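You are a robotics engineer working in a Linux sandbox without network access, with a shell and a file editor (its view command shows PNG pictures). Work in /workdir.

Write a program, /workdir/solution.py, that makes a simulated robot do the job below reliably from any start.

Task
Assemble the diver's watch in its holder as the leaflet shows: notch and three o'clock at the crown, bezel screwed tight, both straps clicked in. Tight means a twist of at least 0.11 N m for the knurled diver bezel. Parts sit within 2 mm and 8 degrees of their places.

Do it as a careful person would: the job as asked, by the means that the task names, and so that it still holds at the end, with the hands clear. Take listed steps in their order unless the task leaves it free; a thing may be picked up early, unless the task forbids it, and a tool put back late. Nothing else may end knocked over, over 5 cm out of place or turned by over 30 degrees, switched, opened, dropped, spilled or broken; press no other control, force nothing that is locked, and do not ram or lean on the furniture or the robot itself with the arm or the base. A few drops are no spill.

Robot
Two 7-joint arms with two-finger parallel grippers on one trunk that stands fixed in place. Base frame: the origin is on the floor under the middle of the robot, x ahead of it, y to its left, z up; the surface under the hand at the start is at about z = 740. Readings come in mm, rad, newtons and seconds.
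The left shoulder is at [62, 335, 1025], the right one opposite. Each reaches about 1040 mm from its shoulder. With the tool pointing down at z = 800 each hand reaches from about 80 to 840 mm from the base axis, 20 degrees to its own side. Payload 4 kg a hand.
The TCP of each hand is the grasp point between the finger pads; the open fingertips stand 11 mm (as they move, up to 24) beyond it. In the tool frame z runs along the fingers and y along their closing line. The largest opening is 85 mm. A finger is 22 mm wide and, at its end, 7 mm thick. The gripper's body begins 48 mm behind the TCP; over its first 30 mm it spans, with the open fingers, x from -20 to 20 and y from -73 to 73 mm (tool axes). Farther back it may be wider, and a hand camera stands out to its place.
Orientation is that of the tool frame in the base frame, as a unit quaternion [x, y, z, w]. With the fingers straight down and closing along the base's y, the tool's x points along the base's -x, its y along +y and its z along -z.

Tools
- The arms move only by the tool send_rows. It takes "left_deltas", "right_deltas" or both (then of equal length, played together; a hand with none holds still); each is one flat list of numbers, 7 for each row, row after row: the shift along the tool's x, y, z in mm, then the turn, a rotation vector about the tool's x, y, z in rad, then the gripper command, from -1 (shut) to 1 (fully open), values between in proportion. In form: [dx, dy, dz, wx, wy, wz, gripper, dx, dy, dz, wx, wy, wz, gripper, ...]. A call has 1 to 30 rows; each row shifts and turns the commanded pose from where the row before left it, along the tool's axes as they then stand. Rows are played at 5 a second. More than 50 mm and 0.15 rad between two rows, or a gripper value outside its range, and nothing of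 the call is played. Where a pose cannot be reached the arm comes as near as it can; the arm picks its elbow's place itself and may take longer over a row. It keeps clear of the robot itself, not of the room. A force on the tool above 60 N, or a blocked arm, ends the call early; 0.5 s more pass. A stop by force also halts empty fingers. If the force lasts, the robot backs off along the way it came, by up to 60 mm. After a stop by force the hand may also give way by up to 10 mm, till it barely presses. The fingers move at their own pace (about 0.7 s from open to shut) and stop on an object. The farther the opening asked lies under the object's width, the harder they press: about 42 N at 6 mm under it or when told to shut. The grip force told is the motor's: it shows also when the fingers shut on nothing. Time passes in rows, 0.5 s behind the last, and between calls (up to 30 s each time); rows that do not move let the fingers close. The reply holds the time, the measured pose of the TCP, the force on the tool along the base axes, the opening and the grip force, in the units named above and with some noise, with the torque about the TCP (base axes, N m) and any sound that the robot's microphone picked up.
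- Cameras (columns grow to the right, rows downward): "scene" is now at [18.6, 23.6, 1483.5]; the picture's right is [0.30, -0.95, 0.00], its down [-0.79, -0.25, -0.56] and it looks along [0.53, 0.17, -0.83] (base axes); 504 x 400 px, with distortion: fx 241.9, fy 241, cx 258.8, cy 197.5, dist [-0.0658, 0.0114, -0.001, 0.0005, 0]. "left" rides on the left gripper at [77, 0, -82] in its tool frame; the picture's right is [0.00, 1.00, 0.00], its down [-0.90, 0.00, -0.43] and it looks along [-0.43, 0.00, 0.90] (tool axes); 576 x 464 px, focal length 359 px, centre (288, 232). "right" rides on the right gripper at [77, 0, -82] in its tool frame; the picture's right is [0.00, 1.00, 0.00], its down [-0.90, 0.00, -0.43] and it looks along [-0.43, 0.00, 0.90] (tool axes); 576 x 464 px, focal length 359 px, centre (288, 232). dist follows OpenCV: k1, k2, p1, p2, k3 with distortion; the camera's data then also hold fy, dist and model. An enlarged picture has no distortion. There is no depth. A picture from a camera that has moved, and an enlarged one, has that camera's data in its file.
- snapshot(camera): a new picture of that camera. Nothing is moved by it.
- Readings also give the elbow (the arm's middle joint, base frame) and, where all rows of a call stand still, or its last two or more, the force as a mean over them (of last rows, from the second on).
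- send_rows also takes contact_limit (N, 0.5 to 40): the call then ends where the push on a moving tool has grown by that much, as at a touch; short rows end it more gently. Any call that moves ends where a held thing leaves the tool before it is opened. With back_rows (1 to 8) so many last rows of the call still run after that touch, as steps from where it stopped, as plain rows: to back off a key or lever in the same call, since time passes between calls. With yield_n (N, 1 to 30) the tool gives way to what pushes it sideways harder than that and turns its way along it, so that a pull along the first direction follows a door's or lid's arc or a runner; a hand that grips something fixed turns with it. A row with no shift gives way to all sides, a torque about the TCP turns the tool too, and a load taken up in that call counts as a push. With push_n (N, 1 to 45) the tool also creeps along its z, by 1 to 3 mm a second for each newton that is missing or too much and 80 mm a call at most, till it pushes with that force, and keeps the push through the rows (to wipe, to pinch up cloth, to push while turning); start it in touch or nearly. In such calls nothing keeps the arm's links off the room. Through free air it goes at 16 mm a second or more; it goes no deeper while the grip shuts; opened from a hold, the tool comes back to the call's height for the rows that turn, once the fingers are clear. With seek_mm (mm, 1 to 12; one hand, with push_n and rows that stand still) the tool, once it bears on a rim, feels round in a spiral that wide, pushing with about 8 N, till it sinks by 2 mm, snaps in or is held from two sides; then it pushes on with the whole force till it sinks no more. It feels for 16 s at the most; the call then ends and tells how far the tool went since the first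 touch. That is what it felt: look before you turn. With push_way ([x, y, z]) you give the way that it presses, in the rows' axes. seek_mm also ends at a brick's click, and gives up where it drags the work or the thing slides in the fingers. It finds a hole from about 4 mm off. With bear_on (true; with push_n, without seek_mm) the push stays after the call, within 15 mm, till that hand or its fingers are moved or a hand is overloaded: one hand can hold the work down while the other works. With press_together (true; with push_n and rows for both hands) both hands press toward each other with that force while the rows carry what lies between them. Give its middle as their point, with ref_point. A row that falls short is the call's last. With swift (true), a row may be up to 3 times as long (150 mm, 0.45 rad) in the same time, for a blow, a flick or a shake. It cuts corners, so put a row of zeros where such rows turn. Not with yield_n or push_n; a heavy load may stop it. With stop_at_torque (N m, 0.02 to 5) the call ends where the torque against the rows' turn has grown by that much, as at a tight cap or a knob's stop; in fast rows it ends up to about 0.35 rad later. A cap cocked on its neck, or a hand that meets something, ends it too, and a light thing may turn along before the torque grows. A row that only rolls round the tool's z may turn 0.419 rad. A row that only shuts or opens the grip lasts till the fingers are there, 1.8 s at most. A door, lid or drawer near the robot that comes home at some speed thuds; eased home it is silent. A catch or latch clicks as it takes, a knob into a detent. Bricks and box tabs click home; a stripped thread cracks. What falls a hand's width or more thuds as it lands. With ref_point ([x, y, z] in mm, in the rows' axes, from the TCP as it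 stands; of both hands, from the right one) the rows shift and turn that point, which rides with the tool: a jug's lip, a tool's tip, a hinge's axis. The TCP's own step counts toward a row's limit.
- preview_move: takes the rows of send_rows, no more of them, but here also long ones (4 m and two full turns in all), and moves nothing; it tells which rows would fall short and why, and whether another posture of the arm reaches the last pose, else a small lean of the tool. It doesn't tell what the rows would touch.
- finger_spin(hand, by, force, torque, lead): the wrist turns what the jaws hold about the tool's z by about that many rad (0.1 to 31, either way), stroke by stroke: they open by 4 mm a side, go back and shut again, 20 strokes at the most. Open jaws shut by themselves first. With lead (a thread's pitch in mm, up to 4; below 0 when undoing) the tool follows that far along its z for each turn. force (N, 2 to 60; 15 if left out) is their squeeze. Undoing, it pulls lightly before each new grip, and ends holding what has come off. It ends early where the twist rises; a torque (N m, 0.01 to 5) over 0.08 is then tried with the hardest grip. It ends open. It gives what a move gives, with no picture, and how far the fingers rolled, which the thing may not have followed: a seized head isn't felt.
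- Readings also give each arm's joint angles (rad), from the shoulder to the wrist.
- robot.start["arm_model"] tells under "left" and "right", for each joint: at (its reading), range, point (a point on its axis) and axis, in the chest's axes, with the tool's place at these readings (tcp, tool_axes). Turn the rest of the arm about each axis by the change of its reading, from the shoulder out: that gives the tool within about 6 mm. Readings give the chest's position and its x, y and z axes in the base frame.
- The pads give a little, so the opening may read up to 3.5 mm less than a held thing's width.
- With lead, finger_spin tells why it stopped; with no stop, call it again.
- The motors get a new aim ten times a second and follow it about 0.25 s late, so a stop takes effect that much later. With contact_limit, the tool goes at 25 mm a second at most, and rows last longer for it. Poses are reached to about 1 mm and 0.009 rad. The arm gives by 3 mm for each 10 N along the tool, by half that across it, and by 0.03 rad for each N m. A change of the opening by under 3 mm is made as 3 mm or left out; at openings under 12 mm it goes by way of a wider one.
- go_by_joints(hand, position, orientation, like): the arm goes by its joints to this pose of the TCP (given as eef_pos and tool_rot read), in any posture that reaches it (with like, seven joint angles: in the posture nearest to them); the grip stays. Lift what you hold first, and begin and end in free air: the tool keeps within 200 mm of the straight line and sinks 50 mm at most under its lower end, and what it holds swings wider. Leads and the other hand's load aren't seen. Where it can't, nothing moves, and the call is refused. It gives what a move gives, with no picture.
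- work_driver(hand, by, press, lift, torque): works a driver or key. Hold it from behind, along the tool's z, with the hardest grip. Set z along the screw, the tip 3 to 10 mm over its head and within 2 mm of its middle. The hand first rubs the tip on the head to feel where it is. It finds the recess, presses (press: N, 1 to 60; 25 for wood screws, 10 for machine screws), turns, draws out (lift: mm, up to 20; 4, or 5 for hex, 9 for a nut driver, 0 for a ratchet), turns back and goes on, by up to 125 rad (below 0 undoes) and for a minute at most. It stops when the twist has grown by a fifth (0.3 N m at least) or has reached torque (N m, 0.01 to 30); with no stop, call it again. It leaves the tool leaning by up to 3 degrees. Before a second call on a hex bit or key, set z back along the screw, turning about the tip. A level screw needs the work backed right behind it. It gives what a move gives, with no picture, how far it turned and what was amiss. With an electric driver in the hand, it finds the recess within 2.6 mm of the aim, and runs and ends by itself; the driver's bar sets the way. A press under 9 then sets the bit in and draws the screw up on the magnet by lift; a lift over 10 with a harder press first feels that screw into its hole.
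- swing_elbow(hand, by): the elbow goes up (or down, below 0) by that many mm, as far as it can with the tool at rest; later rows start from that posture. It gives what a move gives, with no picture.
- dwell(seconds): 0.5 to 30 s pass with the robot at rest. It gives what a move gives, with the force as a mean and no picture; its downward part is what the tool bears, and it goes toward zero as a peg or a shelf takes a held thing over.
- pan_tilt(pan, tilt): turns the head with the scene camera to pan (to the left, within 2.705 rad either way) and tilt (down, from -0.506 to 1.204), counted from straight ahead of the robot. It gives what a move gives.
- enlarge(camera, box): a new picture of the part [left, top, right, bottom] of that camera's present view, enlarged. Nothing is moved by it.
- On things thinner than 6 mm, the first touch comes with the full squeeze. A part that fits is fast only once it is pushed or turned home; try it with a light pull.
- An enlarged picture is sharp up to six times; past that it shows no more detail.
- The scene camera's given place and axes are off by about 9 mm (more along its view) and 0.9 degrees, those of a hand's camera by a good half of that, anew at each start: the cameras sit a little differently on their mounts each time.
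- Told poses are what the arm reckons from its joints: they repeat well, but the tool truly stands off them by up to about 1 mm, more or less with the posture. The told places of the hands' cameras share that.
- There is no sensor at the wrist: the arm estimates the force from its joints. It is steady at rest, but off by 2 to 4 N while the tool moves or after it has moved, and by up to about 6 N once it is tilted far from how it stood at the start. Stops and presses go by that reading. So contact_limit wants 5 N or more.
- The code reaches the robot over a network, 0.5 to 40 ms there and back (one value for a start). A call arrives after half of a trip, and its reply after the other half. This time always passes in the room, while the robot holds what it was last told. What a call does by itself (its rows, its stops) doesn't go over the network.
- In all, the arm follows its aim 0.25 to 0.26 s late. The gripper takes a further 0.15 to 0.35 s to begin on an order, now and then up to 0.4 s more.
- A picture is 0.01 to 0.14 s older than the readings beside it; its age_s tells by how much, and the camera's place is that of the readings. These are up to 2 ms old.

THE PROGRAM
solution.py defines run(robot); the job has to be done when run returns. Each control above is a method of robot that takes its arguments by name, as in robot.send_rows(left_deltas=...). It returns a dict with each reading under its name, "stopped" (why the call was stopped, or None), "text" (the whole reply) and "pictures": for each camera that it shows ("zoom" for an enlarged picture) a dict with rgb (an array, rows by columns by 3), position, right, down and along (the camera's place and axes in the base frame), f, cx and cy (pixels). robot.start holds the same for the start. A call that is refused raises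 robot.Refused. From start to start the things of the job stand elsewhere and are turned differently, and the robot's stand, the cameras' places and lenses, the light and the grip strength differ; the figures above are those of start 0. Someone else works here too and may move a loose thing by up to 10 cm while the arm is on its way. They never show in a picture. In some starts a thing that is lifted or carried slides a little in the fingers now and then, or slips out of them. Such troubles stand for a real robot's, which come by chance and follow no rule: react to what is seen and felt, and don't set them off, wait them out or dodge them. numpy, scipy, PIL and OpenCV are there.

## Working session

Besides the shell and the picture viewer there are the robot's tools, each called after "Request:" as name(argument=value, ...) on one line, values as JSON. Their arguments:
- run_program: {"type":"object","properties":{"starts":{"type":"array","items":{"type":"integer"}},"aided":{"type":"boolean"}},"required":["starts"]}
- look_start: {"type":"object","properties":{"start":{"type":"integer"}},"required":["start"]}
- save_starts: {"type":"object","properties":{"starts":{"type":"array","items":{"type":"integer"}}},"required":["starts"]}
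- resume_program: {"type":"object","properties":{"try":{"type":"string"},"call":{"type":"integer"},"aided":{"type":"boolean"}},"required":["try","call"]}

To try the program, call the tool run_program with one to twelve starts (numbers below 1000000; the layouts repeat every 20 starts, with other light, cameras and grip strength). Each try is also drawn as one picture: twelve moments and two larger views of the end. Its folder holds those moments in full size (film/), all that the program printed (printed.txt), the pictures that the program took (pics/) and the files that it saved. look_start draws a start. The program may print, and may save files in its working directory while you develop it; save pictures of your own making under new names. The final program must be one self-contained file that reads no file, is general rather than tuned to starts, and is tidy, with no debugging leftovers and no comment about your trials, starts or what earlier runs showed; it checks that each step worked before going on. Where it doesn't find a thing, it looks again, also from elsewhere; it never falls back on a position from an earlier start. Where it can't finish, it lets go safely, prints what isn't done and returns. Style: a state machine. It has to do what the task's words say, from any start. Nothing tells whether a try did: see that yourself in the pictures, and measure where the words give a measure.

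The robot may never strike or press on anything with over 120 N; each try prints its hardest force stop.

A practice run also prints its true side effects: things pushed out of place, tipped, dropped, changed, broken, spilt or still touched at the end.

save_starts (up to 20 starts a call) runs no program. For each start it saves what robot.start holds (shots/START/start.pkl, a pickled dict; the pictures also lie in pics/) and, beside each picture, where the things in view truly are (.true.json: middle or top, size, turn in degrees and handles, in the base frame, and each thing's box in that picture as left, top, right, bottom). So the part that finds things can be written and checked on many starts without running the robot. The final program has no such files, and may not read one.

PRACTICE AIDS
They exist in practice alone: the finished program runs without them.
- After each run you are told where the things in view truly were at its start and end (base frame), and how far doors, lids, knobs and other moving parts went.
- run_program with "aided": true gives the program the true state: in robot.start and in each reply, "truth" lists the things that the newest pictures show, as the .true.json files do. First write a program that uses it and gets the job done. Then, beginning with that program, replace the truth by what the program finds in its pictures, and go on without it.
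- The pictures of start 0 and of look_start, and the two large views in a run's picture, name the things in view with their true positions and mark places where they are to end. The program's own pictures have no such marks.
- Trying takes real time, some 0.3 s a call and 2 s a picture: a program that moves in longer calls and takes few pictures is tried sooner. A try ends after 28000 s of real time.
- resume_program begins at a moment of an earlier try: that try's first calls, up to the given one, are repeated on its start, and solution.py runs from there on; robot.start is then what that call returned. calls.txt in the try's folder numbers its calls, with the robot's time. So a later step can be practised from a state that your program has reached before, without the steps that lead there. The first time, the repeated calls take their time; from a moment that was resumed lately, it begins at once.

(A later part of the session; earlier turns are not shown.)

```bash
cd /workdir; cat src/e_job.py
```

```text
# ---------------------------------------------------------------- the job

class State(Enum):
    """For each part: FIND, PICK, one way of putting it, CHECK, then perhaps one way of fastening it."""
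    FIND_HOLDER = auto()
    CALIBRATE = auto()
    FIND = auto()
    PICK = auto()
    SET_DOWN = auto()
    SLIDE_IN = auto()
    LAY_ON = auto()
    CHECK = auto()
    CENTRE = auto()
    TIGHTEN = auto()
    SQUARE = auto()
    CLICK = auto()
    NEXT = auto()
    REVIEW = auto()
    NUDGE = auto()
    RECOVER = auto()
    GIVE_UP = auto()
    LEAVE = auto()
    END = auto()


@dataclass(eq=False)
class Step:
    thing: Thing
    seat: tuple                  # where it belongs, in the frame of the case
    hold: tuple                  # where the fingertips take it, in its own frame
    side: float                  # to which side of it the camera stands then
    width: float                 # the opening that holds it
    put: State
    fasten: State = State.NEXT
    proud: float = 0.0           # how far above its seat it rests until it is fastened
    inside: bool = False         # it lies inside the case, where the fingers cannot follow it


STEPS = [
    Step(CASE, (0, 0, 0), (0, 0, 3), 90, 46.3, State.SET_DOWN),
    Step(RING, (0, 0, 2), (0, 0, 3), 0, 37.7, State.SET_DOWN, inside=True),
    Step(MOVEMENT, (0, 0, 2.2), (0, 0, 3.2), 0, 38, State.SET_DOWN, inside=True),
    Step(CROWN, (19.4, 0, 0.2), (16.15, 0, 1.6), 0, 8.3, State.SLIDE_IN),
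    Step(DIAL_RING, (0, 0, 7.8), (0, 0, -0.8), 0, 37.7, State.SET_DOWN, inside=True),
    Step(CRYSTAL, (0, 0, 9.9), (0, 0, 0.3), 0, 38.3, State.SET_DOWN, inside=True),
    Step(BEZEL, (0, 0, 7.2), (0, 0, 1.5), 0, 46.5, State.LAY_ON, State.TIGHTEN, proud=1.0),
    Step(SHORT_STRAP, (0, 68.5, 2.1), (0, -25.5, -0.5), 90, 23.4, State.LAY_ON, State.CLICK, proud=1.2),
    Step(LONG_STRAP, (0, -81.25, 2.1), (0, 38.25, -0.5), 90, 23.4, State.LAY_ON, State.CLICK, proud=1.2)]
SURVEY_ORDER = [BEZEL, DIAL_RING, RING, CASE, LONG_STRAP, SHORT_STRAP, MOVEMENT, CROWN, CRYSTAL]

OUTLOOKS = [(450, 180, 1200), (380, 250, 1160), (400, 30, 1160), (560, 60, 1160), (560, 280, 1160)]
HOLDER_HEIGHT = 24.0
LEVELS = (-5, -15, -24, 2, 11)        # what a part may lie on, from the holder's top: stand, board, mat, rail, case
CLEAR = 23.0                          # fingertips this far above the holder's top pass over everything
RIM = 11.9                            # fingertips this far above it just clear the open case
SQUEEZE = 2.8
MAX_TROUBLES = 3


class Assembly:
    def __init__(self, robot):
        self.robot, self.arm = robot, Arm(robot)
        self.steps = list(STEPS)
        self.outlooks = itertools.cycle(OUTLOOKS)
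        self.overview = None          # the latest wide views
        self.calibrated = False
        self.holder = None            # poses in the base frame
        self.case = None
        self.part = None
        self.places = {}              # where each part may be, the likeliest first
        self.held = None              # the part's pose in the tool frame while it is held
        self.placed = False           # the part has been let go at its seat
        self.troubles = 0             # what has gone wrong with this part so far
        self.tries = Counter()        # how often each state has been entered for this part

    def run(self):
        state = State.FIND_HOLDER
        while state is not State.END:
            self.tries[state] += 1
            try:
                state = getattr(self, state.name.lower())()
            except (Trouble, self.robot.Refused) as trouble:
                print(f"{state.name}, {self.step.thing.name if self.steps else 'watch'}: {trouble}")
                self.troubles += 1
                if state in (State.GIVE_UP, State.LEAVE):
                    state = State.LEAVE if state is State.GIVE_UP else State.END
                else:
                    state = State.GIVE_UP if self.troubles > MAX_TROUBLES else State.RECOVER

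    @property
    def step(self):
        return self.steps[0]

    @property
    def seat(self):
        return (self.case or self.holder) * Pose(self.step.seat)

    @property
    def watch(self):
        """The parts that are in place, with their poses."""
        return [(step.thing, self.case * Pose(step.seat)) for step in STEPS if step not in self.steps]

    # ------------------------------------------------------------ moving and looking

    def travel(self, tips, side):
        """Up, then across to above a point, clear of everything."""
        arm, z = self.arm, max(tips[2], self.holder.p[2] + CLEAR)
        arm.rise_to(self.holder.p[2] + CLEAR - 2)
        if self.held is None:
            arm.opening = 85.0
        arm.move(arm.over([*tips[:2], z], side, 0 if self.held is None else arm.width))

    def views_of(self, point, side, size):
        """Two views of a point. The hand steps aside towards the holder, and stays aside if it holds a part."""
        axes = turn(z=side)
        across = math.copysign(40, (self.holder.p - point) @ axes[:, 1])
        views = []
        for aside in ((-45, across, 0), (0, 0, 0) if self.held is None else (-45, -across, 0)):
            self.travel(point + axes @ aside, side)
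            views.append(self.arm.look(point, size))
        return views

    def look_round(self, things, taken):
        """Take wide views from the next outlook and note where the things may be."""
        self.overview = self.arm.look_down_from(next(self.outlooks))
        self.read_overview(things, taken)

    def read_overview(self, things, taken):
        top = self.holder.p[2] if self.holder else TABLE_Z + HOLDER_HEIGHT
        self.places = survey(self.overview, things, [*self.overview[0].eye.p[:2], top], taken)

    def inspect(self, guess):
        """The part's pose if it lies near a guess, or None."""
        thing = self.step.thing
        if thing.round:
            guess = guess.facing(self.arm.azimuth(guess.p) if self.arm.lean(guess.p) else self.holder.yaw)
        elif thing is CASE:
            guess = guess.facing(self.holder.yaw + wrap(guess.yaw - self.holder.yaw, 180))
        views = self.views_of(guess([0, 0, thing.top]), guess.yaw + self.step.side, 2 * thing.reach + 30)
        found = []
        for level in LEVELS:
            top = on_level(views[-1].eye.p, guess([0, 0, thing.top]), self.holder.p[2] + level + thing.top)
            start = Pose([*(top + guess.p)[:2] / 2, self.holder.p[2] + level], guess.R)
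            found.append(locate(views, thing, start, 20, self.watch))
            if found[-1][1] > 1.3 * thing.sure:
                break
        pose, met = max(found, key=lambda result: result[1])
        if met < thing.sure:
            return None
        level = self.holder.p[2] + min(LEVELS, key=lambda z: abs(self.holder.p[2] + z - pose.p[2]))
        if abs(level - pose.p[2]) < 2 and pose.tilt < 4:
            pose = fit_level(views, thing, Pose([*pose.p[:2], (pose.p[2] + level) / 2], pose.R), self.watch)[0]
        if thing is CASE:
            self.travel(pose([50, 0, 0]), pose.yaw)
            if not hole_is_ahead(self.arm.look(pose([0, 0, 5]), 55), pose):
                pose = pose.facing(pose.yaw + 180)
        return pose

    def measure_case(self, views=None):
        """Find where the case stands in the play that the holder gives it."""
        views = views or self.views_of(self.holder([0, 0, 6]), self.holder.yaw, 75)
        thing = CLOSED_CASE if self.case and (BEZEL in dict(self.watch) or self.tries[State.TIGHTEN]) else CASE
        others = [(other, pose) for other, pose in self.watch if other not in (CASE, BEZEL)]
        pose, met = fit_level(views, thing, self.case or self.holder, others)
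        free, free_met = fit(views, thing, pose, (1.5, 1.5, 2.5, 4, 4, 2), others)
        lifted = free_met > 1.2 * met and (free.p[2] - self.holder.p[2] > 1.5 or free.tilt > 3)
        if met < thing.sure or lifted or np.linalg.norm(pose.p - self.holder.p) > 2.5:
            raise Trouble("the case is not seated in the holder")
        self.case = pose

    def measure_hold(self):
        """Look how the part sits in the fingers now."""
        arm, thing = self.arm, self.step.thing
        self.need_hold()
        expected = arm.tool * self.held
        view = arm.look(expected([0, 0, thing.top / 2]), 2 * thing.reach + 22)
        fingertips = Pose(arm.tips, arm.tool.R)
        (pose, met), (slid, slid_met) = (fit([view], thing, expected, doubt, about=fingertips) for doubt in
                                         ((0.3, 0.15, 0.1, 0.3, 1.5, 1), (3, 0.2, 2, 0.5, 8, 5)))
        if slid_met > 1.2 * met:
            pose, met = slid, slid_met
        if met > thing.sure:
            self.held = arm.tool.inverse() * pose

    def need_hold(self):
        if not self.arm.holds:
            raise Trouble("it has slipped out of the fingers")

    def carry_to(self, target):
        """Bring the part above a pose, and return the tool's pose that puts it there."""
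        goal = target * self.held.inverse()
        self.travel(goal([0, 0, tip_length(self.arm.width)]), goal.yaw)
        self.measure_hold()
        return target * self.held.inverse()

    def let_go(self):
        self.need_hold()
        self.arm.open_to(self.step.width + 8)
        self.held, self.placed = None, True
        return State.CHECK

    # ------------------------------------------------------------ getting ready

    def find_holder(self):
        self.arm.park_other_arm()
        self.holder, self.arm.camera.mount = None, self.arm.told_mount
        self.look_round([HOLDER], [])
        if not self.places[HOLDER]:
            raise Trouble("the holder is not in sight")
        self.holder = self.places[HOLDER][0]
        return State.CALIBRATE

    def calibrate(self):
        """Learn how the camera sits on the hand from views of the holder, and the height by touching it."""
        arm, first, sightings = self.arm, self.holder, []
        for side, aside in ((0, (0, 0, 70)), (0, (-60, 45, 45)), (90, (0, 0, 45)), (90, (-50, -45, 110)),
                            (-90, (0, 0, 110)), (-90, (-60, 45, 45)), (-90, (0, 0, 35))):
            self.travel(self.holder.p + turn(z=side) @ aside, side)
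            view = arm.look(self.holder([0, 0, -10]), 125)
            guesses = [search(view, HOLDER, self.holder.shifted(UP * z), 25, 3)[0]
                       for z in ((-8, 0, 8) if len(sightings) < 3 else (0,))]
            seen, met = max((fit([view], HOLDER, guess, (2, 2, 5, 1, 1, 2)) for guess in guesses),
                            key=lambda result: result[1])
            if met > HOLDER.sure:
                sightings.append((view, view.eye, seen))
                self.holder, miss = calibrate(arm.camera, arm.told_mount, first, sightings)
            if not sightings:
                raise Trouble("that is not the holder")
        if len(sightings) < 6 or miss > 0.5:
            raise Trouble("the views of the holder do not agree")
        self.holder = self.holder.level()
        higher = self.touch(self.holder.p + UP * 15, self.holder.yaw, 30) - self.holder.p[2]
        self.holder = self.holder.shifted(UP * higher)
        arm.camera.mount = arm.camera.mount.shifted(-UP * higher)
        arm.camera.white = whiteness(sightings[-1][0], self.holder)
        self.read_overview(SURVEY_ORDER, [(HOLDER, self.holder)])
        self.calibrated, self.troubles = True, 0
        return State.FIND

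    def touch(self, above, side, depth):
        """The height of what the shut fingers meet under a point."""
        arm = self.arm
        self.travel(above, side)
        arm.open_to(0)
        arm.move(arm.over(above, side, 0), step=8)
        if arm.feel(-UP, depth, 5) < 5:
            raise Trouble("the fingers met nothing")
        return arm.tips[2]

    # ------------------------------------------------------------ one part

    def find(self):
        step, self.placed = self.step, False
        for outlooks_left in range(len(OUTLOOKS), -1, -1):
            while self.places[step.thing]:
                self.part = self.inspect(self.places[step.thing].pop(0))
                if self.part:
                    self.places[step.thing].insert(0, self.part)
                    self.placed = step.inside and math.dist(self.part.p[:2], self.seat.p[:2]) < 5
                    return State.CHECK if self.placed else State.PICK
            if outlooks_left:
                left = [other.thing for other in self.steps]
                self.look_round([thing for thing in SURVEY_ORDER if thing in left], [(HOLDER, self.holder), *self.watch])
        print(f"The {step.thing.name} is nowhere to be seen.")
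        return State.GIVE_UP

    def pick(self):
        """Take the part. A round one is taken from another side each time, in case something was in the way."""
        arm, step, part = self.arm, self.step, self.part
        side = part.yaw + step.side + (45 * ((self.tries[State.PICK] - 1) % 4) if step.thing.round else 0)
        if step.thing.round and not step.thing.key:
            part = part.facing(side)
        grip = arm.over(part(step.hold), side, step.width)
        self.travel(part(step.hold), side)
        arm.open_to(step.width + 9)
        arm.move(grip.shifted(UP * 5), step=5, contact_limit=12)
        arm.land(grip)
        arm.open_to(step.width - SQUEEZE)
        if not arm.holds or abs(arm.width - step.width) > 2.5:
            raise Trouble("the fingers did not get hold of it")
        held = arm.tool.inverse() * part
        square = turn(x=-math.degrees(math.asin(held.R[1, 2]))) @ held.R
        self.held = Pose(held(step.hold) * [1, 0, 1] - square @ step.hold, square)
        arm.heard = ""
        return step.put

    def set_down(self):
        """Lower the part as far as the fingers can go with it, and let it drop the rest."""
        arm, step = self.arm, self.step
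        goal = self.carry_to(self.seat.shifted(UP * 0.3))
        if step.inside:
            tips = goal([(*at, tip_length(arm.width)) for at in corners(8, arm.width / 2)])
            goal = goal.shifted(UP * max(0, self.holder.p[2] + RIM - tips[:, 2].min()))
        arm.move(goal.shifted(UP * 8), step=6, rest=0)
        arm.land(goal)
        return self.let_go()

    def slide_in(self):
        """Line the crown's stem up with the hole, and push it in until the knob meets the case."""
        arm, outwards, run_up = self.arm, self.case.R[:, 0], 17.5
        goal = self.carry_to(self.seat.shifted(outwards * run_up))
        arm.move(goal.shifted(3 * outwards), step=5, contact_limit=12)
        arm.land(goal, back=outwards)
        arm.feel(-outwards, run_up + 4, 3.5)
        if self.seat.local((arm.tool * self.held).p)[0] > 1.5:
            arm.move(goal.shifted(3 * outwards), step=4)
            raise Trouble("the stem does not go into its hole")
        arm.relax()
        return self.let_go()

    def lay_on(self):
        """Lower the part until it bears on the case."""
        arm, step = self.arm, self.step
        goal = self.carry_to(self.seat.shifted(UP * (step.proud + 5)))
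        arm.move(goal.shifted(UP * 5), step=6, rest=0)
        arm.land(goal)
        arm.feel(-UP, 9, 3)
        if self.seat.local(arm.tool(self.held(step.hold)))[2] - step.hold[2] > step.proud + 1.2:
            raise Trouble("it catches on the case")
        arm.relax()
        return self.let_go()

    def check(self):
        """Look whether the part has come to rest at its seat."""
        step = self.step
        views = self.views_of((self.seat.p + self.holder.p) / 2 + UP * 6, self.holder.yaw, 70 + math.hypot(*step.seat[:2]))
        self.places[step.thing].insert(0, self.seat)
        self.placed = False
        self.measure_case(views)
        if step.thing is CASE:
            return State.NEXT
        rest = self.seat.shifted(UP * step.proud)
        self.part, met = find_near(views, step.thing, rest, self.watch)
        off = rest.inverse() * self.part
        if met < step.thing.sure:
            raise Trouble("it is not at its seat")
        if np.linalg.norm(off.p) < 1.8 and off.tilt < 3.5 and abs(off.yaw) < 6:
            self.placed = True
            return step.fasten
        if step.inside and self.tries[State.CENTRE] < 4:
            self.placed = True
            return State.CENTRE
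        raise Trouble("it lies askew")

    def centre(self):
        """Push a part that hangs on the rim towards the middle, so that it drops in."""
        arm, step, off = self.arm, self.step, self.part.p - self.case.p
        side = wrap(math.degrees(math.atan2(off[1], off[0])) + 90 + 45, 180) - 45
        tips = self.case([0, 0, RIM])
        self.travel(tips, side)
        arm.open_to(step.width + 16)
        arm.move(arm.over(tips + UP * 5, side, step.width), step=5, contact_limit=12)
        arm.land(arm.over(tips, side, step.width))
        arm.open_to(step.width)
        arm.open_to(step.width + 8)
        return State.CHECK

    def tighten(self):
        """Screw the bezel down in strokes that keep clear of the crown, until it takes a firm twist."""
        arm, step, tips = self.arm, self.step, self.case([0, 0, 8.6])
        start, end = (arm.over(tips, self.holder.yaw + swing, step.width) for swing in (48, -48))
        self.travel(tips, bearing(start))
        snug = False
        for _ in range(24):
            arm.open_to(step.width + 8)
            arm.land(start, within=0.5)
            if not snug:
                arm.open_to(step.width - SQUEEZE - 0.7)
                snug = arm.move(end, turn_step=5.7, may_stop=True, stop_at_torque=0.2)
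                continue
            arm.open_to(step.width - 10)
            idle = arm.twist
            for angle in range(3, 96, 3):
                arm.move(Pose(start.p, turn(z=-angle) @ start.R), rest=2)
                if arm.twist - idle > 0.3:
                    arm.move(Pose(start.p, turn(z=4.5 - angle) @ start.R))
                    arm.open_to(step.width + 8)
                    return State.SQUARE
            snug = False
        raise Trouble("the bezel does not get tight")

    def square(self):
        """Tightening turns the case against the holder's pins: turn it back to the middle of its play."""
        arm, step = self.arm, self.step
        self.measure_case()
        off = wrap(self.case.yaw - self.holder.yaw)
        if abs(off) < 1 or self.tries[State.SQUARE] > 3:
            return State.NEXT
        tips = self.case([0, 0, 8.6])
        arm.open_to(step.width + 8)
        arm.land(arm.over(tips, self.holder.yaw + off, step.width))
        arm.open_to(step.width - SQUEEZE)
        arm.move(Pose(arm.aim.p, turn(z=-off) @ arm.aim.R))
        arm.open_to(step.width + 8)
        return State.SQUARE

    def click(self):
        """Press the strap's end down between the lugs, leaning on the bezel so that the case cannot tip."""
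        arm, side = self.arm, self.case.yaw + 90
        outwards = self.case.R[:, 1] * np.sign(self.step.seat[1])
        above, slant = self.case.p + outwards * 35.2 + UP * 9.5, 0.35 + 0.1 * min(self.tries[State.CLICK], 3)
        self.travel(above, side)
        arm.open_to(0)
        arm.land(arm.over(above, side, 0))
        arm.move(rest=2)
        idle, push = arm.force, np.zeros(3)
        for _ in range(18):
            if "snap" in arm.heard or push[2] > 46:
                break
            inwards = np.clip((max(5, slant * (push[2] + 4)) - push @ outwards) / 1.5, -2, 3)
            arm.shift(-UP * SMALL_STEP - outwards * inwards, rest=2)
            push = arm.force - idle
        arm.move(Pose(arm.tool.p + outwards, arm.aim.R), step=4)
        if "snap" not in arm.heard:
            self.placed = False
            raise Trouble("it does not click in")
        self.measure_case()
        return State.NEXT

    def next(self):
        self.steps.pop(0)
        self.placed, self.troubles, self.tries = False, 0, Counter()
        return State.FIND if self.steps else State.REVIEW

    # ------------------------------------------------------------ the whole watch

    def review(self):
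        """Nothing holds the crown in, so look whether it has crept out."""
        views = self.views_of(self.holder([10, 0, 6]), self.holder.yaw, 80)
        self.measure_case(views)
        others = dict(self.watch)
        seat = others.pop(CROWN)
        self.part, met = max((fit(views, CROWN, seat.changed([out, 0, 0, 0, 0, 0]), (1, 0.4, 0.4, 0.01, 1, 1), others.items())
                              for out in (0, 2, 4, 6, 9)), key=lambda result: result[1])
        if met > CROWN.sure and seat.local(self.part.p)[0] < 0.8:
            return State.LEAVE
        if self.tries[State.NUDGE] > 3:
            print("Not done: the crown does not stay in.")
            return State.LEAVE
        return State.NUDGE

    def nudge(self):
        """Push the crown home with the edge of the shut fingers."""
        arm, home = self.arm, self.case([41.3, 0, 2])
        outwards = self.case.R[:, 0]
        self.travel(home + 15 * outwards, self.case.yaw)
        arm.open_to(0)
        goal = arm.over(home, self.case.yaw, 0)
        arm.move(goal.shifted(15 * outwards), step=5, contact_limit=12)
        arm.move(goal.shifted(-outwards * 0.7 * self.tries[State.NUDGE]), step=2.5, rest=2)
        arm.move(goal.shifted(6 * outwards), step=2.5)
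        return State.REVIEW

    # ------------------------------------------------------------ trouble and ending

    def recover(self):
        """Get the hand free, and choose where to take up the work again."""
        arm = self.arm
        arm.relax()
        if not self.calibrated:
            return State.FIND_HOLDER
        if not self.steps:
            return State.REVIEW
        if self.held is not None and arm.holds:
            if self.case:
                self.measure_case()
            return self.step.put
        if self.held is not None:
            self.places[self.step.thing].insert(0, (arm.tool * self.held).level())
            self.held = None
        arm.open_to(max(arm.opening, self.step.width + 8))
        return State.CHECK if self.placed else State.FIND

    def give_up(self):
        """Put back what the hand holds."""
        arm = self.arm
        print("Not done:", ", ".join(step.thing.name for step in self.steps) or "the last look at the crown")
        arm.relax()
        if self.held is not None and arm.holds:
            arm.move(self.carry_to(self.part), step=4, may_stop=True, contact_limit=8)
        return State.LEAVE

    def leave(self):
        arm = self.arm
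        arm.open_to(max(arm.opening, arm.width + 8))
        arm.rise_to(TABLE_Z + 170)
        return State.END


def run(robot):
    Assembly(robot).run()
```

```bash
cd /workdir; ls runs | tail -5; ls runs/031*/ | head -30; cat dev/t.py; cat dev/lg.sh; grep -v "^ *T\|^ *\. " runs/031*/log.txt | grep "^[A-Z]" | head -100
```

```text
030_start27
030_start28
030_start29
030_start30
031_start0
calls.txt
film
film.png
fits.pkl
log.txt
pics
printed.txt
solution.py
v001.pkl
v002.pkl
v003.pkl
v004.pkl
v005.pkl
v006.pkl
v007.pkl
v008.pkl
v009.pkl
v010.pkl
v011.pkl
v012.pkl
v013.pkl
v014.pkl
v015.pkl
v016.pkl
v017.pkl
v018.pkl
v019.pkl
v020.pkl
v021.pkl
v022.pkl
import sys,pickle,glob,time
for f in sorted(glob.glob('/workdir/src/[a-c]_*.py')): exec(compile(open(f).read(),f,'exec'))
np.set_printoptions(suppress=True,precision=2,linewidth=200)
M0=np.array([[0,-0.903,-0.431],[1,0,0],[0,-0.431,0.903]]); M0=Rotation.from_matrix(M0).as_matrix()
def camera0(cal=True):
    c=np.array([-6.552,2.876,6.963,0.017,-0.433,-0.203])
    m=Pose([76.9,0,-81.5],M0)
    return Camera(m.changed(c) if cal else m)
def mkview(cam,pic,rd):
    C=Rotation.from_matrix(np.c_[pic['right'],pic['down'],pic['along']]).as_matrix()
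    return View(cam,pic,Pose(rd.get('left_eef_pos',pic['position']-C@M0.T@[76.9,0,-81.5]),C@M0.T),rd.get('left_width',85))
def load(cam,f):
    pic,rd=pickle.load(open(f if f.startswith('/') else '/workdir/runs/'+f.replace('/','_start0/')+'.pkl','rb'))
    return mkview(cam,pic,rd)
def draw(v,items,s=1.5,text=''):
    im=cv2.resize(v.rgb[...,::-1].copy(),None,fx=s,fy=s,interpolation=cv2.INTER_CUBIC)
    for it in items:
        th,pose=it[:2]
        P,T=v.edges(th,pose,0.7,it[2] if len(it)>2 else ())
        for u in (v.project(P)+.5)*s-.5: cv2.circle(im,tuple(np.rint(u*8).astype(int)),7,(0,0,255),-1,cv2.LINE_AA,3)
    cv2.putText(im,text,(5,16),0,0.55,(0,255,255),1,cv2.LINE_AA)
    return im
def sheet(ims,cols,out='/tmp/m.png'):
    ims=list(ims); ims+=[ims[0]*0]*(-len(ims)%cols)
    cv2.imwrite(out,np.vstack([np.hstack(ims[i:i+cols]) for i in range(0,len(ims),cols)]))
def ps(p): return '%s yaw %.2f tilt %.2f'%(p.p,p.yaw,p.tilt)
NAMES={'steel diver case':CASE,'notched casing ring':RING,'blue dial movement':MOVEMENT,'stemmed diver crown':CROWN,'orange dial ring':DIAL_RING,'thick diver crystal':CRYSTAL,'knurled diver bezel':BEZEL,'short diver strap':SHORT_STRAP,'long diver strap':LONG_STRAP}
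def rect(v,pose,x0,x1,y0,y1,z,px=0.05,step=1,text=''):
    X,Y=np.meshgrid(np.arange(x0,x1,px)+px/2,np.arange(y1,y0,-px)-px/2)
    uv=v.project(pose(np.dstack([X,Y,X*0+z]))).astype(np.float32)
    im=cv2.remap(v.rgb[...,::-1].copy(),uv,None,cv2.INTER_CUBIC)
    for x in np.arange(np.ceil(x0/step)*step,x1,step):
        u=int((x-x0)/px); cv2.line(im,(u,0),(u,10 if x%5 else 22),(0,0,255),1)
        if x%5==0: cv2.putText(im,'%g'%x,(u+2,32),0,0.45,(0,0,255),1,cv2.LINE_AA)
    for y in np.arange(np.ceil(y0/step)*step,y1,step):
        u=int((y1-y)/px); cv2.line(im,(0,u),(10 if y%5 else 22,u),(0,0,255),1)
        if y%5==0: cv2.putText(im,'%g'%y,(24,u+4),0,0.45,(0,0,255),1,cv2.LINE_AA)
    cv2.putText(im,text,(60,im.shape[0]-8),0,0.5,(0,255,255),1,cv2.LINE_AA)
    return im
PP=lambda x: None if x is None else Pose(*x)
def lv(run,i,cam=None):
    d=pickle.load(open(glob.glob(f'/workdir/runs/{run}*/v{i:03d}.pkl')[0],'rb'))
    if cam is None:
        cam=Camera(PP(d['mount'])); cam.white=d['white']
    v=View(cam,dict(rgb=d['rgb'],f=d['f'],cx=d['centre'][0]+.5,cy=d['centre'][1]+.5),PP(d['tool']),d['width']); v.d=d; v.id=i
    return v
def fits(run):
    out=[]
    with open(glob.glob(f'/workdir/runs/{run}*/fits.pkl')[0],'rb') as f:
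        while True:
            try: out.append(pickle.load(f))
            except EOFError: return out
BY={t.name:t for t in (HOLDER,*NAMES.values())}
def escore(groups,thing,sig=0.15):
    tot=n=0
    for g in groups:
        vs,pose=g[:2]
        for v in vs:
            P,T=v.edges(thing,pose,0.7,g[2] if len(g)>2 else ())
            if len(P)==0: continue
            s,o,_=edge_profiles(v,pose,P,T); tot+=(s*np.exp(-0.5*(o/sig)**2)).max(1).sum(); n+=len(P)
    return tot/n
def tune(make,par,groups,rounds=2,doubt=(.5,.5,.5,.3,.3,1),steps=(-.6,-.3,-.12,.12,.3,.6),fixed=()):
    for r in range(rounds):
        th=make(**par)
        for g in groups: g[1]=fit(g[0],th,g[1],doubt,g[2] if len(g)>2 else ())[0]
        best=escore(groups,th)
        for k in par:
            if k in fixed: continue
            x0=par[k]
            for d in steps:
                q=dict(par); q[k]=round(x0+d/(r+1)**.5,2); s=escore(groups,make(**q))
                if s>best: best,par=s,q
        print(r,'%.3f'%best,par,[ps(g[1]) for g in groups[:2]],flush=True)
    return par
#!/bin/bash
# usage: lg.sh run from to
grep -v "search\|survey\| cal \|fit holder" /workdir/runs/$1*/log.txt | awk "/$2/{f=1} f&&/$3/{exit} f" | cut -c1-${4:-170} | sed 's/  */ /g'
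FIND_HOLDER case  call 0 t 0 cpu 0 w 85.3/0.0 
CALIBRATE case  call 11 t 12 cpu 3 w 85.3/0.1 
FIND case  call 36 t 52 cpu 24 w 0.0/33.3 holder [520.07 155.   764.31] yaw -90.0 tilt 0.0
PICK case  call 43 t 75 cpu 28 w 85.3/0.1 
SET_DOWN case  call 51 t 87 cpu 28 w 46.3/16.6 
CHECK case  call 58 t 95 cpu 28 w 54.1/0.1 
NEXT case  call 63 t 101 cpu 30 w 85.3/0.0 
FIND casing ring  call 63 t 101 cpu 30 w 85.3/0.0 
PICK casing ring  call 67 t 105 cpu 30 w 84.8/0.0 
RECOVER casing ring  call 73 t 114 cpu 30 w 35.1/0.6 
FIND casing ring  call 75 t 116 cpu 30 w 46.0/0.1 
PICK casing ring  call 80 t 120 cpu 31 w 85.3/0.1 
RECOVER casing ring  call 88 t 132 cpu 31 w 35.6/0.8 
FIND casing ring  call 90 t 135 cpu 31 w 45.5/0.0 
PICK casing ring  call 95 t 139 cpu 32 w 85.3/0.0 
RECOVER casing ring  call 100 t 148 cpu 32 w 35.1/0.0 
FIND casing ring  call 102 t 151 cpu 32 w 46.3/0.2 
PICK casing ring  call 107 t 156 cpu 32 w 85.3/0.1 
SET_DOWN casing ring  call 115 t 170 cpu 33 w 37.7/20.1 
CHECK casing ring  call 122 t 177 cpu 33 w 46.3/0.1 
NEXT casing ring  call 127 t 184 cpu 35 w 85.3/0.1 
FIND movement  call 127 t 184 cpu 35 w 85.3/0.1 
PICK movement  call 131 t 189 cpu 36 w 85.3/0.2 
SET_DOWN movement  call 141 t 202 cpu 36 w 38.0/19.8 
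CHECK movement  call 147 t 208 cpu 36 w 46.8/0.0 
NEXT movement  call 152 t 211 cpu 38 w 85.3/0.0 
FIND crown  call 152 t 211 cpu 38 w 85.3/0.0 
PICK crown  call 156 t 216 cpu 38 w 85.3/0.1 
SLIDE_IN crown  call 167 t 230 cpu 38 w 8.3/29.0 
CHECK crown  call 185 t 250 cpu 38 w 16.4/0.2 
NEXT crown  call 190 t 254 cpu 40 w 85.3/0.1 
FIND dial ring  call 190 t 254 cpu 40 w 85.3/0.1 
PICK dial ring  call 194 t 258 cpu 40 w 85.3/0.1 
SET_DOWN dial ring  call 202 t 269 cpu 40 w 38.5/19.8 
CHECK dial ring  call 212 t 281 cpu 40 w 46.3/0.1 
NEXT dial ring  call 217 t 284 cpu 42 w 85.3/0.1 
FIND crystal  call 217 t 284 cpu 42 w 85.3/0.1 
PICK crystal  call 221 t 289 cpu 43 w 85.3/0.0 
SET_DOWN crystal  call 229 t 300 cpu 43 w 38.0/20.3 
CHECK crystal  call 241 t 313 cpu 43 w 46.8/0.0 
NEXT crystal  call 246 t 316 cpu 45 w 84.8/0.0 
FIND bezel  call 246 t 316 cpu 45 w 84.8/0.0 
PICK bezel  call 250 t 321 cpu 46 w 84.8/0.2 
LAY_ON bezel  call 261 t 336 cpu 46 w 46.8/19.9 
CHECK bezel  call 279 t 355 cpu 46 w 54.3/0.1 
SQUARE bezel  call 341 t 479 cpu 50 w 54.9/0.0 
SQUARE bezel  call 352 t 493 cpu 52 w 54.1/0.1 
NEXT bezel  call 357 t 497 cpu 54 w 85.3/0.1 
FIND short strap  call 357 t 497 cpu 54 w 85.3/0.1 
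PICK short strap  call 361 t 502 cpu 55 w 85.3/0.0 
RECOVER short strap  call 369 t 514 cpu 55 w 19.5/4.3 
FIND short strap  call 371 t 517 cpu 55 w 31.2/0.0 
PICK short strap  call 376 t 521 cpu 56 w 85.3/0.0 
RECOVER short strap  call 381 t 529 cpu 56 w 20.8/1.9 
FIND short strap  call 383 t 532 cpu 56 w 31.7/0.0 
PICK short strap  call 388 t 536 cpu 58 w 85.3/0.1 
RECOVER short strap  call 395 t 547 cpu 58 w 20.8/1.9 
FIND short strap  call 397 t 549 cpu 58 w 31.7/0.1 
PICK short strap  call 402 t 553 cpu 59 w 84.8/0.1 
GIVE_UP short strap  call 408 t 563 cpu 59 w 20.8/1.2 
LEAVE short strap  call 409 t 564 cpu 59 w 20.8/1.9 
```

```bash
cd /workdir; ls; ls runs; ls dev; ls runs/001*/ runs/001*/pics | head -50; sed -n 1,5p runs/031*/calls.txt | cut -c1-200; sed -n 355,360p runs/031*/calls.txt | cut -c1-200
```

```text
__pycache__
dev
pics
runs
shots
solution.py
src
start0
002_start1
003_start0
004_start0
005_start0
006_start0
007_start0
008_start0
009_start0
010_start0
011_start0
012_start0
013_start0
014_start0
015_start0
016_start0
017_start0
018_start0
019_start0
020_start0
021_start0
022_start0
023_start0
024_start0
025_start1
026_start1
026_start13
026_start6
027_start0
028_start0
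029_start0
030_start21
030_start22
030_start23
030_start24
030_start25
030_start26
030_start27
030_start28
030_start29
030_start30
031_start0
build.sh
cal0.py
cal_start0_left.npy
e1.py
e10.py
e11.py
e12.py
e13.py
e14.py
e15.py
e16.py
e2.py
e3.py
e4.py
e5.py
e6.py
e7.py
e8.py
e9.py
fk.py
geo.py
lg.sh
lib0.py
lib1.py
meas0.py
meas1.py
mont.py
ov.py
p2.py
p3.py
plane.py
t.py
1 1.9 s send_rows
2 8.2 s go_by_joints
3 9.1 s send_rows
4 9.1 s enlarge
5 9.2 s enlarge
355 495.5 s enlarge
356 496.7 s send_rows
357 496.7 s enlarge
358 501.2 s send_rows
359 501.2 s enlarge
360 502.3 s send_rowsls: cannot access 'runs/001*/': No such file or directory
ls: cannot access 'runs/001*/pics': No such file or directory
```

View /workdir/start0/pics/000_left.png

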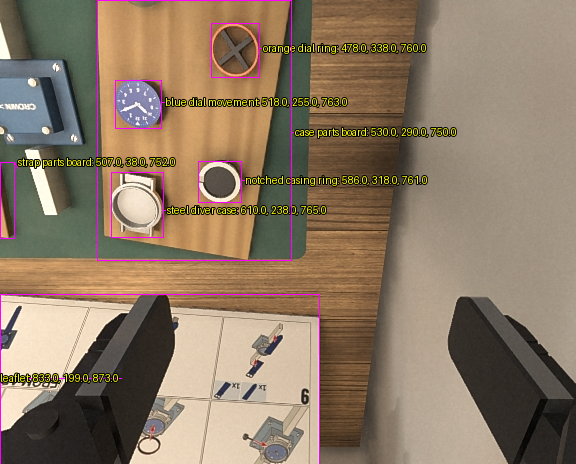

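```bash
cd /workdir; ls runs/002*/pics runs/003*/pics pics 2>/dev/null | head -60; for r in 013 014 015 016; do echo == $r; grep -n -i "crown" runs/$r*/printed.txt | cut -c1-170 | head -40; done
```

```text
pics:
a.png
b.png
c.png
sheet0.png
sheet1.png
v.png
v2.png
v3.png
v4.png

runs/002_start1/pics:
000_left.json
000_left.png
000_right.json
000_right.png
000_scene.json
000_scene.png

runs/003_start0/pics:
000_left.json
000_left.png
000_right.json
000_right.png
000_scene.json
000_scene.png
003_left.json
003_left.png
004_zoom.json
004_zoom.png
005_scene.json
005_scene.png
== 013
12:       stemmed diver crown [520.0, 137.0, 772.0] -91.0 6 [766.0, 777.0]
16:       stemmed diver crown [520.0, 134.0, 768.0] -91.0 9 [763.0, 774.0]
== 014
3:       stemmed diver crown [520.0, 136.0, 768.0] -90.0 5 [763.0, 774.0]
7:       stemmed diver crown [520.0, 136.0, 768.0] -90.0 5 [763.0, 774.0]
10:       stemmed diver crown [520.0, 136.0, 768.0] -90.0 5 [763.0, 774.0]
== 015
12:       stemmed diver crown [520.0, 136.0, 768.0] -90.0 5 [763.0, 774.0]
19:       stemmed diver crown [520.0, 136.0, 768.0] -90.0 6 [763.0, 774.0]
25:       stemmed diver crown [520.0, 136.0, 768.0] -90.0 7 [763.0, 774.0]
37:       stemmed diver crown [520.0, 136.0, 768.0] -90.0 7 [763.0, 774.0]
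44:       stemmed diver crown [520.0, 136.0, 768.0] -90.0 9 [763.0, 774.0]
51:       stemmed diver crown [520.0, 136.0, 768.0] -90.0 9 [763.0, 774.0]
64:       stemmed diver crown [520.0, 136.0, 768.0] -90.0 9 [763.0, 774.0]
71:       stemmed diver crown [520.0, 136.0, 768.0] -90.0 9 [763.0, 774.0]
78:       stemmed diver crown [520.0, 136.0, 768.0] -90.0 9 [763.0, 774.0]
85:       stemmed diver crown [520.0, 136.0, 768.0] -90.0 9 [763.0, 774.0]
115:       stemmed diver crown [519.0, 133.0, 768.0] -89.0 9 [762.0, 774.0]
== 016
4:       stemmed diver crown [520.0, 134.0, 768.0] -89.0 10 [762.0, 774.0]
11:       stemmed diver crown [520.0, 134.0, 768.0] -89.0 10 [762.0, 774.0]
18:       stemmed diver crown [520.0, 134.0, 768.0] -89.0 9 [762.0, 774.0]
26:       stemmed diver crown [519.0, 134.0, 768.0] -90.0 9 [762.0, 774.0]
34:       stemmed diver crown [521.0, 133.0, 768.0] -87.0 10 [762.0, 774.0]
40:       stemmed diver crown [521.0, 133.0, 768.0] -87.0 10 [762.0, 774.0]
```

View /workdir/runs/003_start0/pics/004_zoom.png

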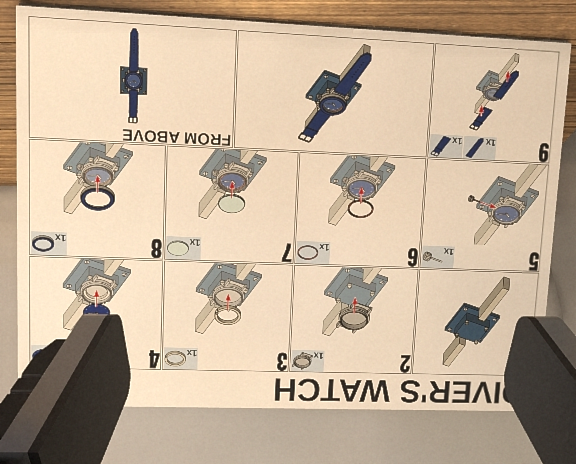

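```bash
cd /workdir; cat runs/013*/printed.txt | cut -c1-200; echo; cat runs/014*/printed.txt | cut -c1-200; echo; tail -40 runs/014*/solution.py; grep -l "crown" runs/0[12]*/printed.txt
```

```text
push 0 t 155.1 [521.4  120.95 790.7 ] err [ 0.  -3.7  0.1] [-2.83 -2.83  2.83] F [1.43, -6.66, -0.58] M [-0.01, 0.28, 0.01] w 8.3 23.5 []
push 1 t 156.2 [521.3  121.05 791.2 ] err [-0.1 -6.1  0.6] [-8.49 -2.83 -2.83] F [1.84, -10.45, -0.72] M [-0.12, 0.29, 0.01] w 8.3 23.3 []
push 2 t 157.3 [521.3  121.45 791.2 ] err [-0.1 -8.2  0.6] [-11.32  -2.83  -5.66] F [1.35, -12.83, -0.39] M [-0.19, 0.3, 0.0] w 8.3 22.8 []
push 3 t 158.4 [521.   122.25 792.7 ] err [-0.4 -9.9  2.1] [-14.14  -5.66  -5.66] F [1.46, -14.75, -0.98] M [-0.29, 0.25, 0.02] w 8.3 22.9 []
push 4 t 159.5 [521.   122.35 792.8 ] err [ -0.4 -12.3   2.2] [-18.39  -7.07  -5.66] F [0.68, -18.03, -0.24] M [-0.31, 0.28, 0.04] w 8.3 23.0 []
push 5 t 160.6 [521.1  122.35 793.3 ] err [ -0.3 -14.8   2.7] [-24.04  -7.07  -8.49] F [0.17, -20.5, -0.58] M [-0.38, 0.28, 0.04] w 8.3 23.1 []
push 6 t 161.7 [521.1  122.45 793.4 ] err [ -0.3 -17.2   2.8] [-25.46  -8.49 -11.31] F [0.79, -22.8, -0.03] M [-0.42, 0.28, 0.05] w 8.3 23.1 []
push 7 t 162.8 [520.9  122.75 794.2 ] err [ -0.5 -19.4   3.6] [-31.11 -11.31 -14.14] F [0.95, -26.43, 0.0] M [-0.5, 0.26, 0.03] w 8.3 22.5 []
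push 8 t 163.9 [521.   122.95 794.9 ] err [ -0.4 -21.7   4.3] [-35.36  -9.9  -14.14] F [0.65, -29.08, 0.66] M [-0.57, 0.25, 0.04] w 8.3 22.5 []
       steel diver case [520.0, 156.0, 771.0] -90.0 5 [764.0, 779.0]
       blue dial movement [520.0, 156.0, 771.0] -89.0 5 [766.0, 776.0]
       stemmed diver crown [520.0, 137.0, 772.0] -91.0 6 [766.0, 777.0]
relax t 165.1 [521.2  122.05 795.1 ] err [0.2 0.1 0.2] [ 1.41 -1.41  1.41] F [0.66, -3.2, -0.75] M [-0.01, 0.19, 0.03] w 8.3 22.8 []
       steel diver case [520.0, 156.0, 770.0] -90.0 0 [764.0, 775.0]
       blue dial movement [520.0, 156.0, 770.0] -89.0 0 [766.0, 773.0]
       stemmed diver crown [520.0, 134.0, 768.0] -91.0 9 [763.0, 774.0]
   land 2 [0.1  0.05 0.3 ]
touch t 175.0 [587.5  317.65 791.3 ] err [ 0.1  -0.05  0.6 ] [ 4.24 -1.41  1.41] F [1.18, -0.72, 0.76] M [0.08, 0.21, 0.01] w 9.1 0.1 []
touch t 176.3 [587.9  317.55 789.  ] err [ 0.5  -0.15  0.5 ] [ 4.24 -1.41  1.41] F [0.37, -0.26, 1.07] M [0.03, 0.12, 0.02] w 9.1 0.1 []
touch t 177.6 [587.7  317.65 787.3 ] err [ 0.3  -0.05  1.  ] [ 4.24 -1.41  1.41] F [0.58, -0.28, 1.08] M [0.02, 0.15, 0.0] w 9.1 0.1 []
touch t 178.9 [588.   317.55 785.2 ] err [ 0.6  -0.15  1.1 ] [ 1.41 -1.41  1.41] F [0.42, -0.04, 2.57] M [-0.03, 0.14, 0.03] w 9.1 0.0 []
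touch t 180.2 [588.1  317.55 785.1 ] err [ 0.7  -0.15  3.2 ] [ 1.41 -1.41  1.41] F [-0.99, 0.21, 7.18] M [-0.04, 0.2, 0.04] w 9.1 0.3 []
touch t 181.5 [588.1  317.55 785.1 ] err [ 0.7  -0.15  5.4 ] [ 1.41 -1.41  1.41] F [-2.18, 0.3, 10.78] M [-0.04, 0.21, 0.02] w 9.1 0.5 []

       steel diver case [520.0, 156.0, 770.0] -90.0 0 [764.0, 775.0]
       blue dial movement [520.0, 156.0, 770.0] -89.0 0 [766.0, 773.0]
       stemmed diver crown [520.0, 136.0, 768.0] -90.0 5 [763.0, 774.0]
       steel diver case [520.0, 156.0, 770.0] -90.0 0 [764.0, 775.0]
       notched casing ring [520.0, 156.0, 768.0] -90.0 0 [766.0, 771.0]
       blue dial movement [520.0, 156.0, 770.0] -89.0 0 [766.0, 773.0]
       stemmed diver crown [520.0, 136.0, 768.0] -90.0 5 [763.0, 774.0]
       steel diver case [520.0, 156.0, 770.0] -90.0 0 [764.0, 775.0]
       blue dial movement [520.0, 156.0, 770.0] -89.0 0 [766.0, 773.0]
       stemmed diver crown [520.0, 136.0, 768.0] -90.0 5 [763.0, 774.0]

        print(tag,'t',l['time_s'],p,'err',p-s.p,Rot.from_matrix(R@s.R.T).as_rotvec()*1000,'F',l.get(h+'_mean force',l[h+'_wrist_force']),'M',l[h+'_moment'],'w',l[h+'_width'],l[h+'_grip_force'],[x for x in l['text'].split('\n') if not x.startswith(('left','right','time_s','chest','head pan'))])
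    def save(s,name,pic):
        cv2.imwrite(name+'.png',pic['rgb'][...,::-1]); pickle.dump((pic,{k:v for k,v in s.last.items() if k!='pictures'}),open(name+'.pkl','wb'))
    def zoom(s,P,size,name):
        p,R=s.pose(); MT=np.array([[0,-0.903,-0.431],[1,0,0],[0,-0.431,0.903]]); C=R@MT
        c=p+R@CAMP+C@CAL[:3]; C=C@Rot.from_rotvec(CAL[3:]).as_matrix()
        d=(np.array(P)-c)@C; u=np.array([288,232])+358.8*d[:2]/d[2]; r=max(size/2*358.8/d[2],39); rx=r*576/464
        u=np.clip(u,[rx,r],[576-rx,464-r])
        o=s.call('enlarge',camera=s.h,box=[int(v) for v in (u[0]-rx,u[1]-r,u[0]+rx,u[1]+r)]); s.save(name,o['pictures']['zoom'])
        for t in o.get('truth',[]):
            if np.hypot(*(np.array(t['centre'][:2])-np.array(P[:2])))<70 and 'board' not in t['name']: print('      ',t['name'],t['centre'],t['yaw'],t['tilt'],t['foot_top_z'])
        return o
H=np.array([521.33,154.83,764.3])
def pick(a,name,c,psi,w,tipz,psi0,open_by=8,squeeze=3):
    c=np.array([c[0],c[1],tipz+ext(w)])
    a.g=(w+open_by)/42.5-1
    a.turn(c+UP*40,psi0,psi)
    a.go(c+UP*6,step=15); a.land(c); a.show(name+' at'); a.zoom(c-UP*ext(w),60,name+'_0')
    a.width(w-squeeze,3); a.show(name+' grip'); a.zoom(c-UP*ext(w),60,name+'_1')
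    a.go(c+UP*30,step=6); a.show(name+' lifted'); a.zoom(a.p-UP*ext(w),60,name+'_2')
def put(a,name,c,psi,w,tipz,psi0,open_by=6):
    c=np.array([c[0],c[1],tipz+ext(w)])
    a.turn(c+UP*20,psi0,psi); a.show(name+' over'); a.zoom(c-UP*(ext(w)-8),75,name+'_3')
    a.go(c+UP*6,step=5); a.land(c); a.show(name+' down'); a.zoom(c-UP*ext(w),60,name+'_4')
    a.width(w+open_by,3); a.show(name+' let go'); 
    a.go(c+UP*30,step=6); a.zoom(H+UP*8,60,name+'_5')
def run(robot):
    a=Arm(robot); a.g=-1
    X=Rz(-90)[:,0]
    a.p=a.p-X*0.3; a.R=ori(-270)
    a.width(18,3); a.go(a.p+UP*40,step=8); a.zoom(H+UP*8+X*8,60,'crown_5')
    K=H+X*25+UP*5
    a.turn(K+UP*80,-270,-180)
    R=ori(-180,-25.5); a.g=1; a.go(K-R@CAMA*130-R@CAMP,R,hold=2); a.zoom(K,24,'crown_top')
    a.turn(K+UP*120,-180,-10)
    a.go(K+[-45,0,50],ori(-5,45),hold=2); a.zoom(K,22,'crown_side')
    a.go(K+UP*120,ori(-10))
    L=np.array([833,199,873.])
    a.go([640,150,900],ori(-3,70),hold=2)
    o=a.call('snapshot',camera='left'); a.save('leaf',o['pictures']['left'])
runs/011_start0/printed.txt
runs/012_start0/printed.txt
runs/013_start0/printed.txt
runs/014_start0/printed.txt
runs/015_start0/printed.txt
runs/016_start0/printed.txt
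runs/017_start0/printed.txt
runs/018_start0/printed.txt
runs/019_start0/printed.txt
runs/020_start0/printed.txt
runs/021_start0/printed.txt
runs/022_start0/printed.txt
runs/023_start0/printed.txt
runs/027_start0/printed.txt
runs/028_start0/printed.txt
```

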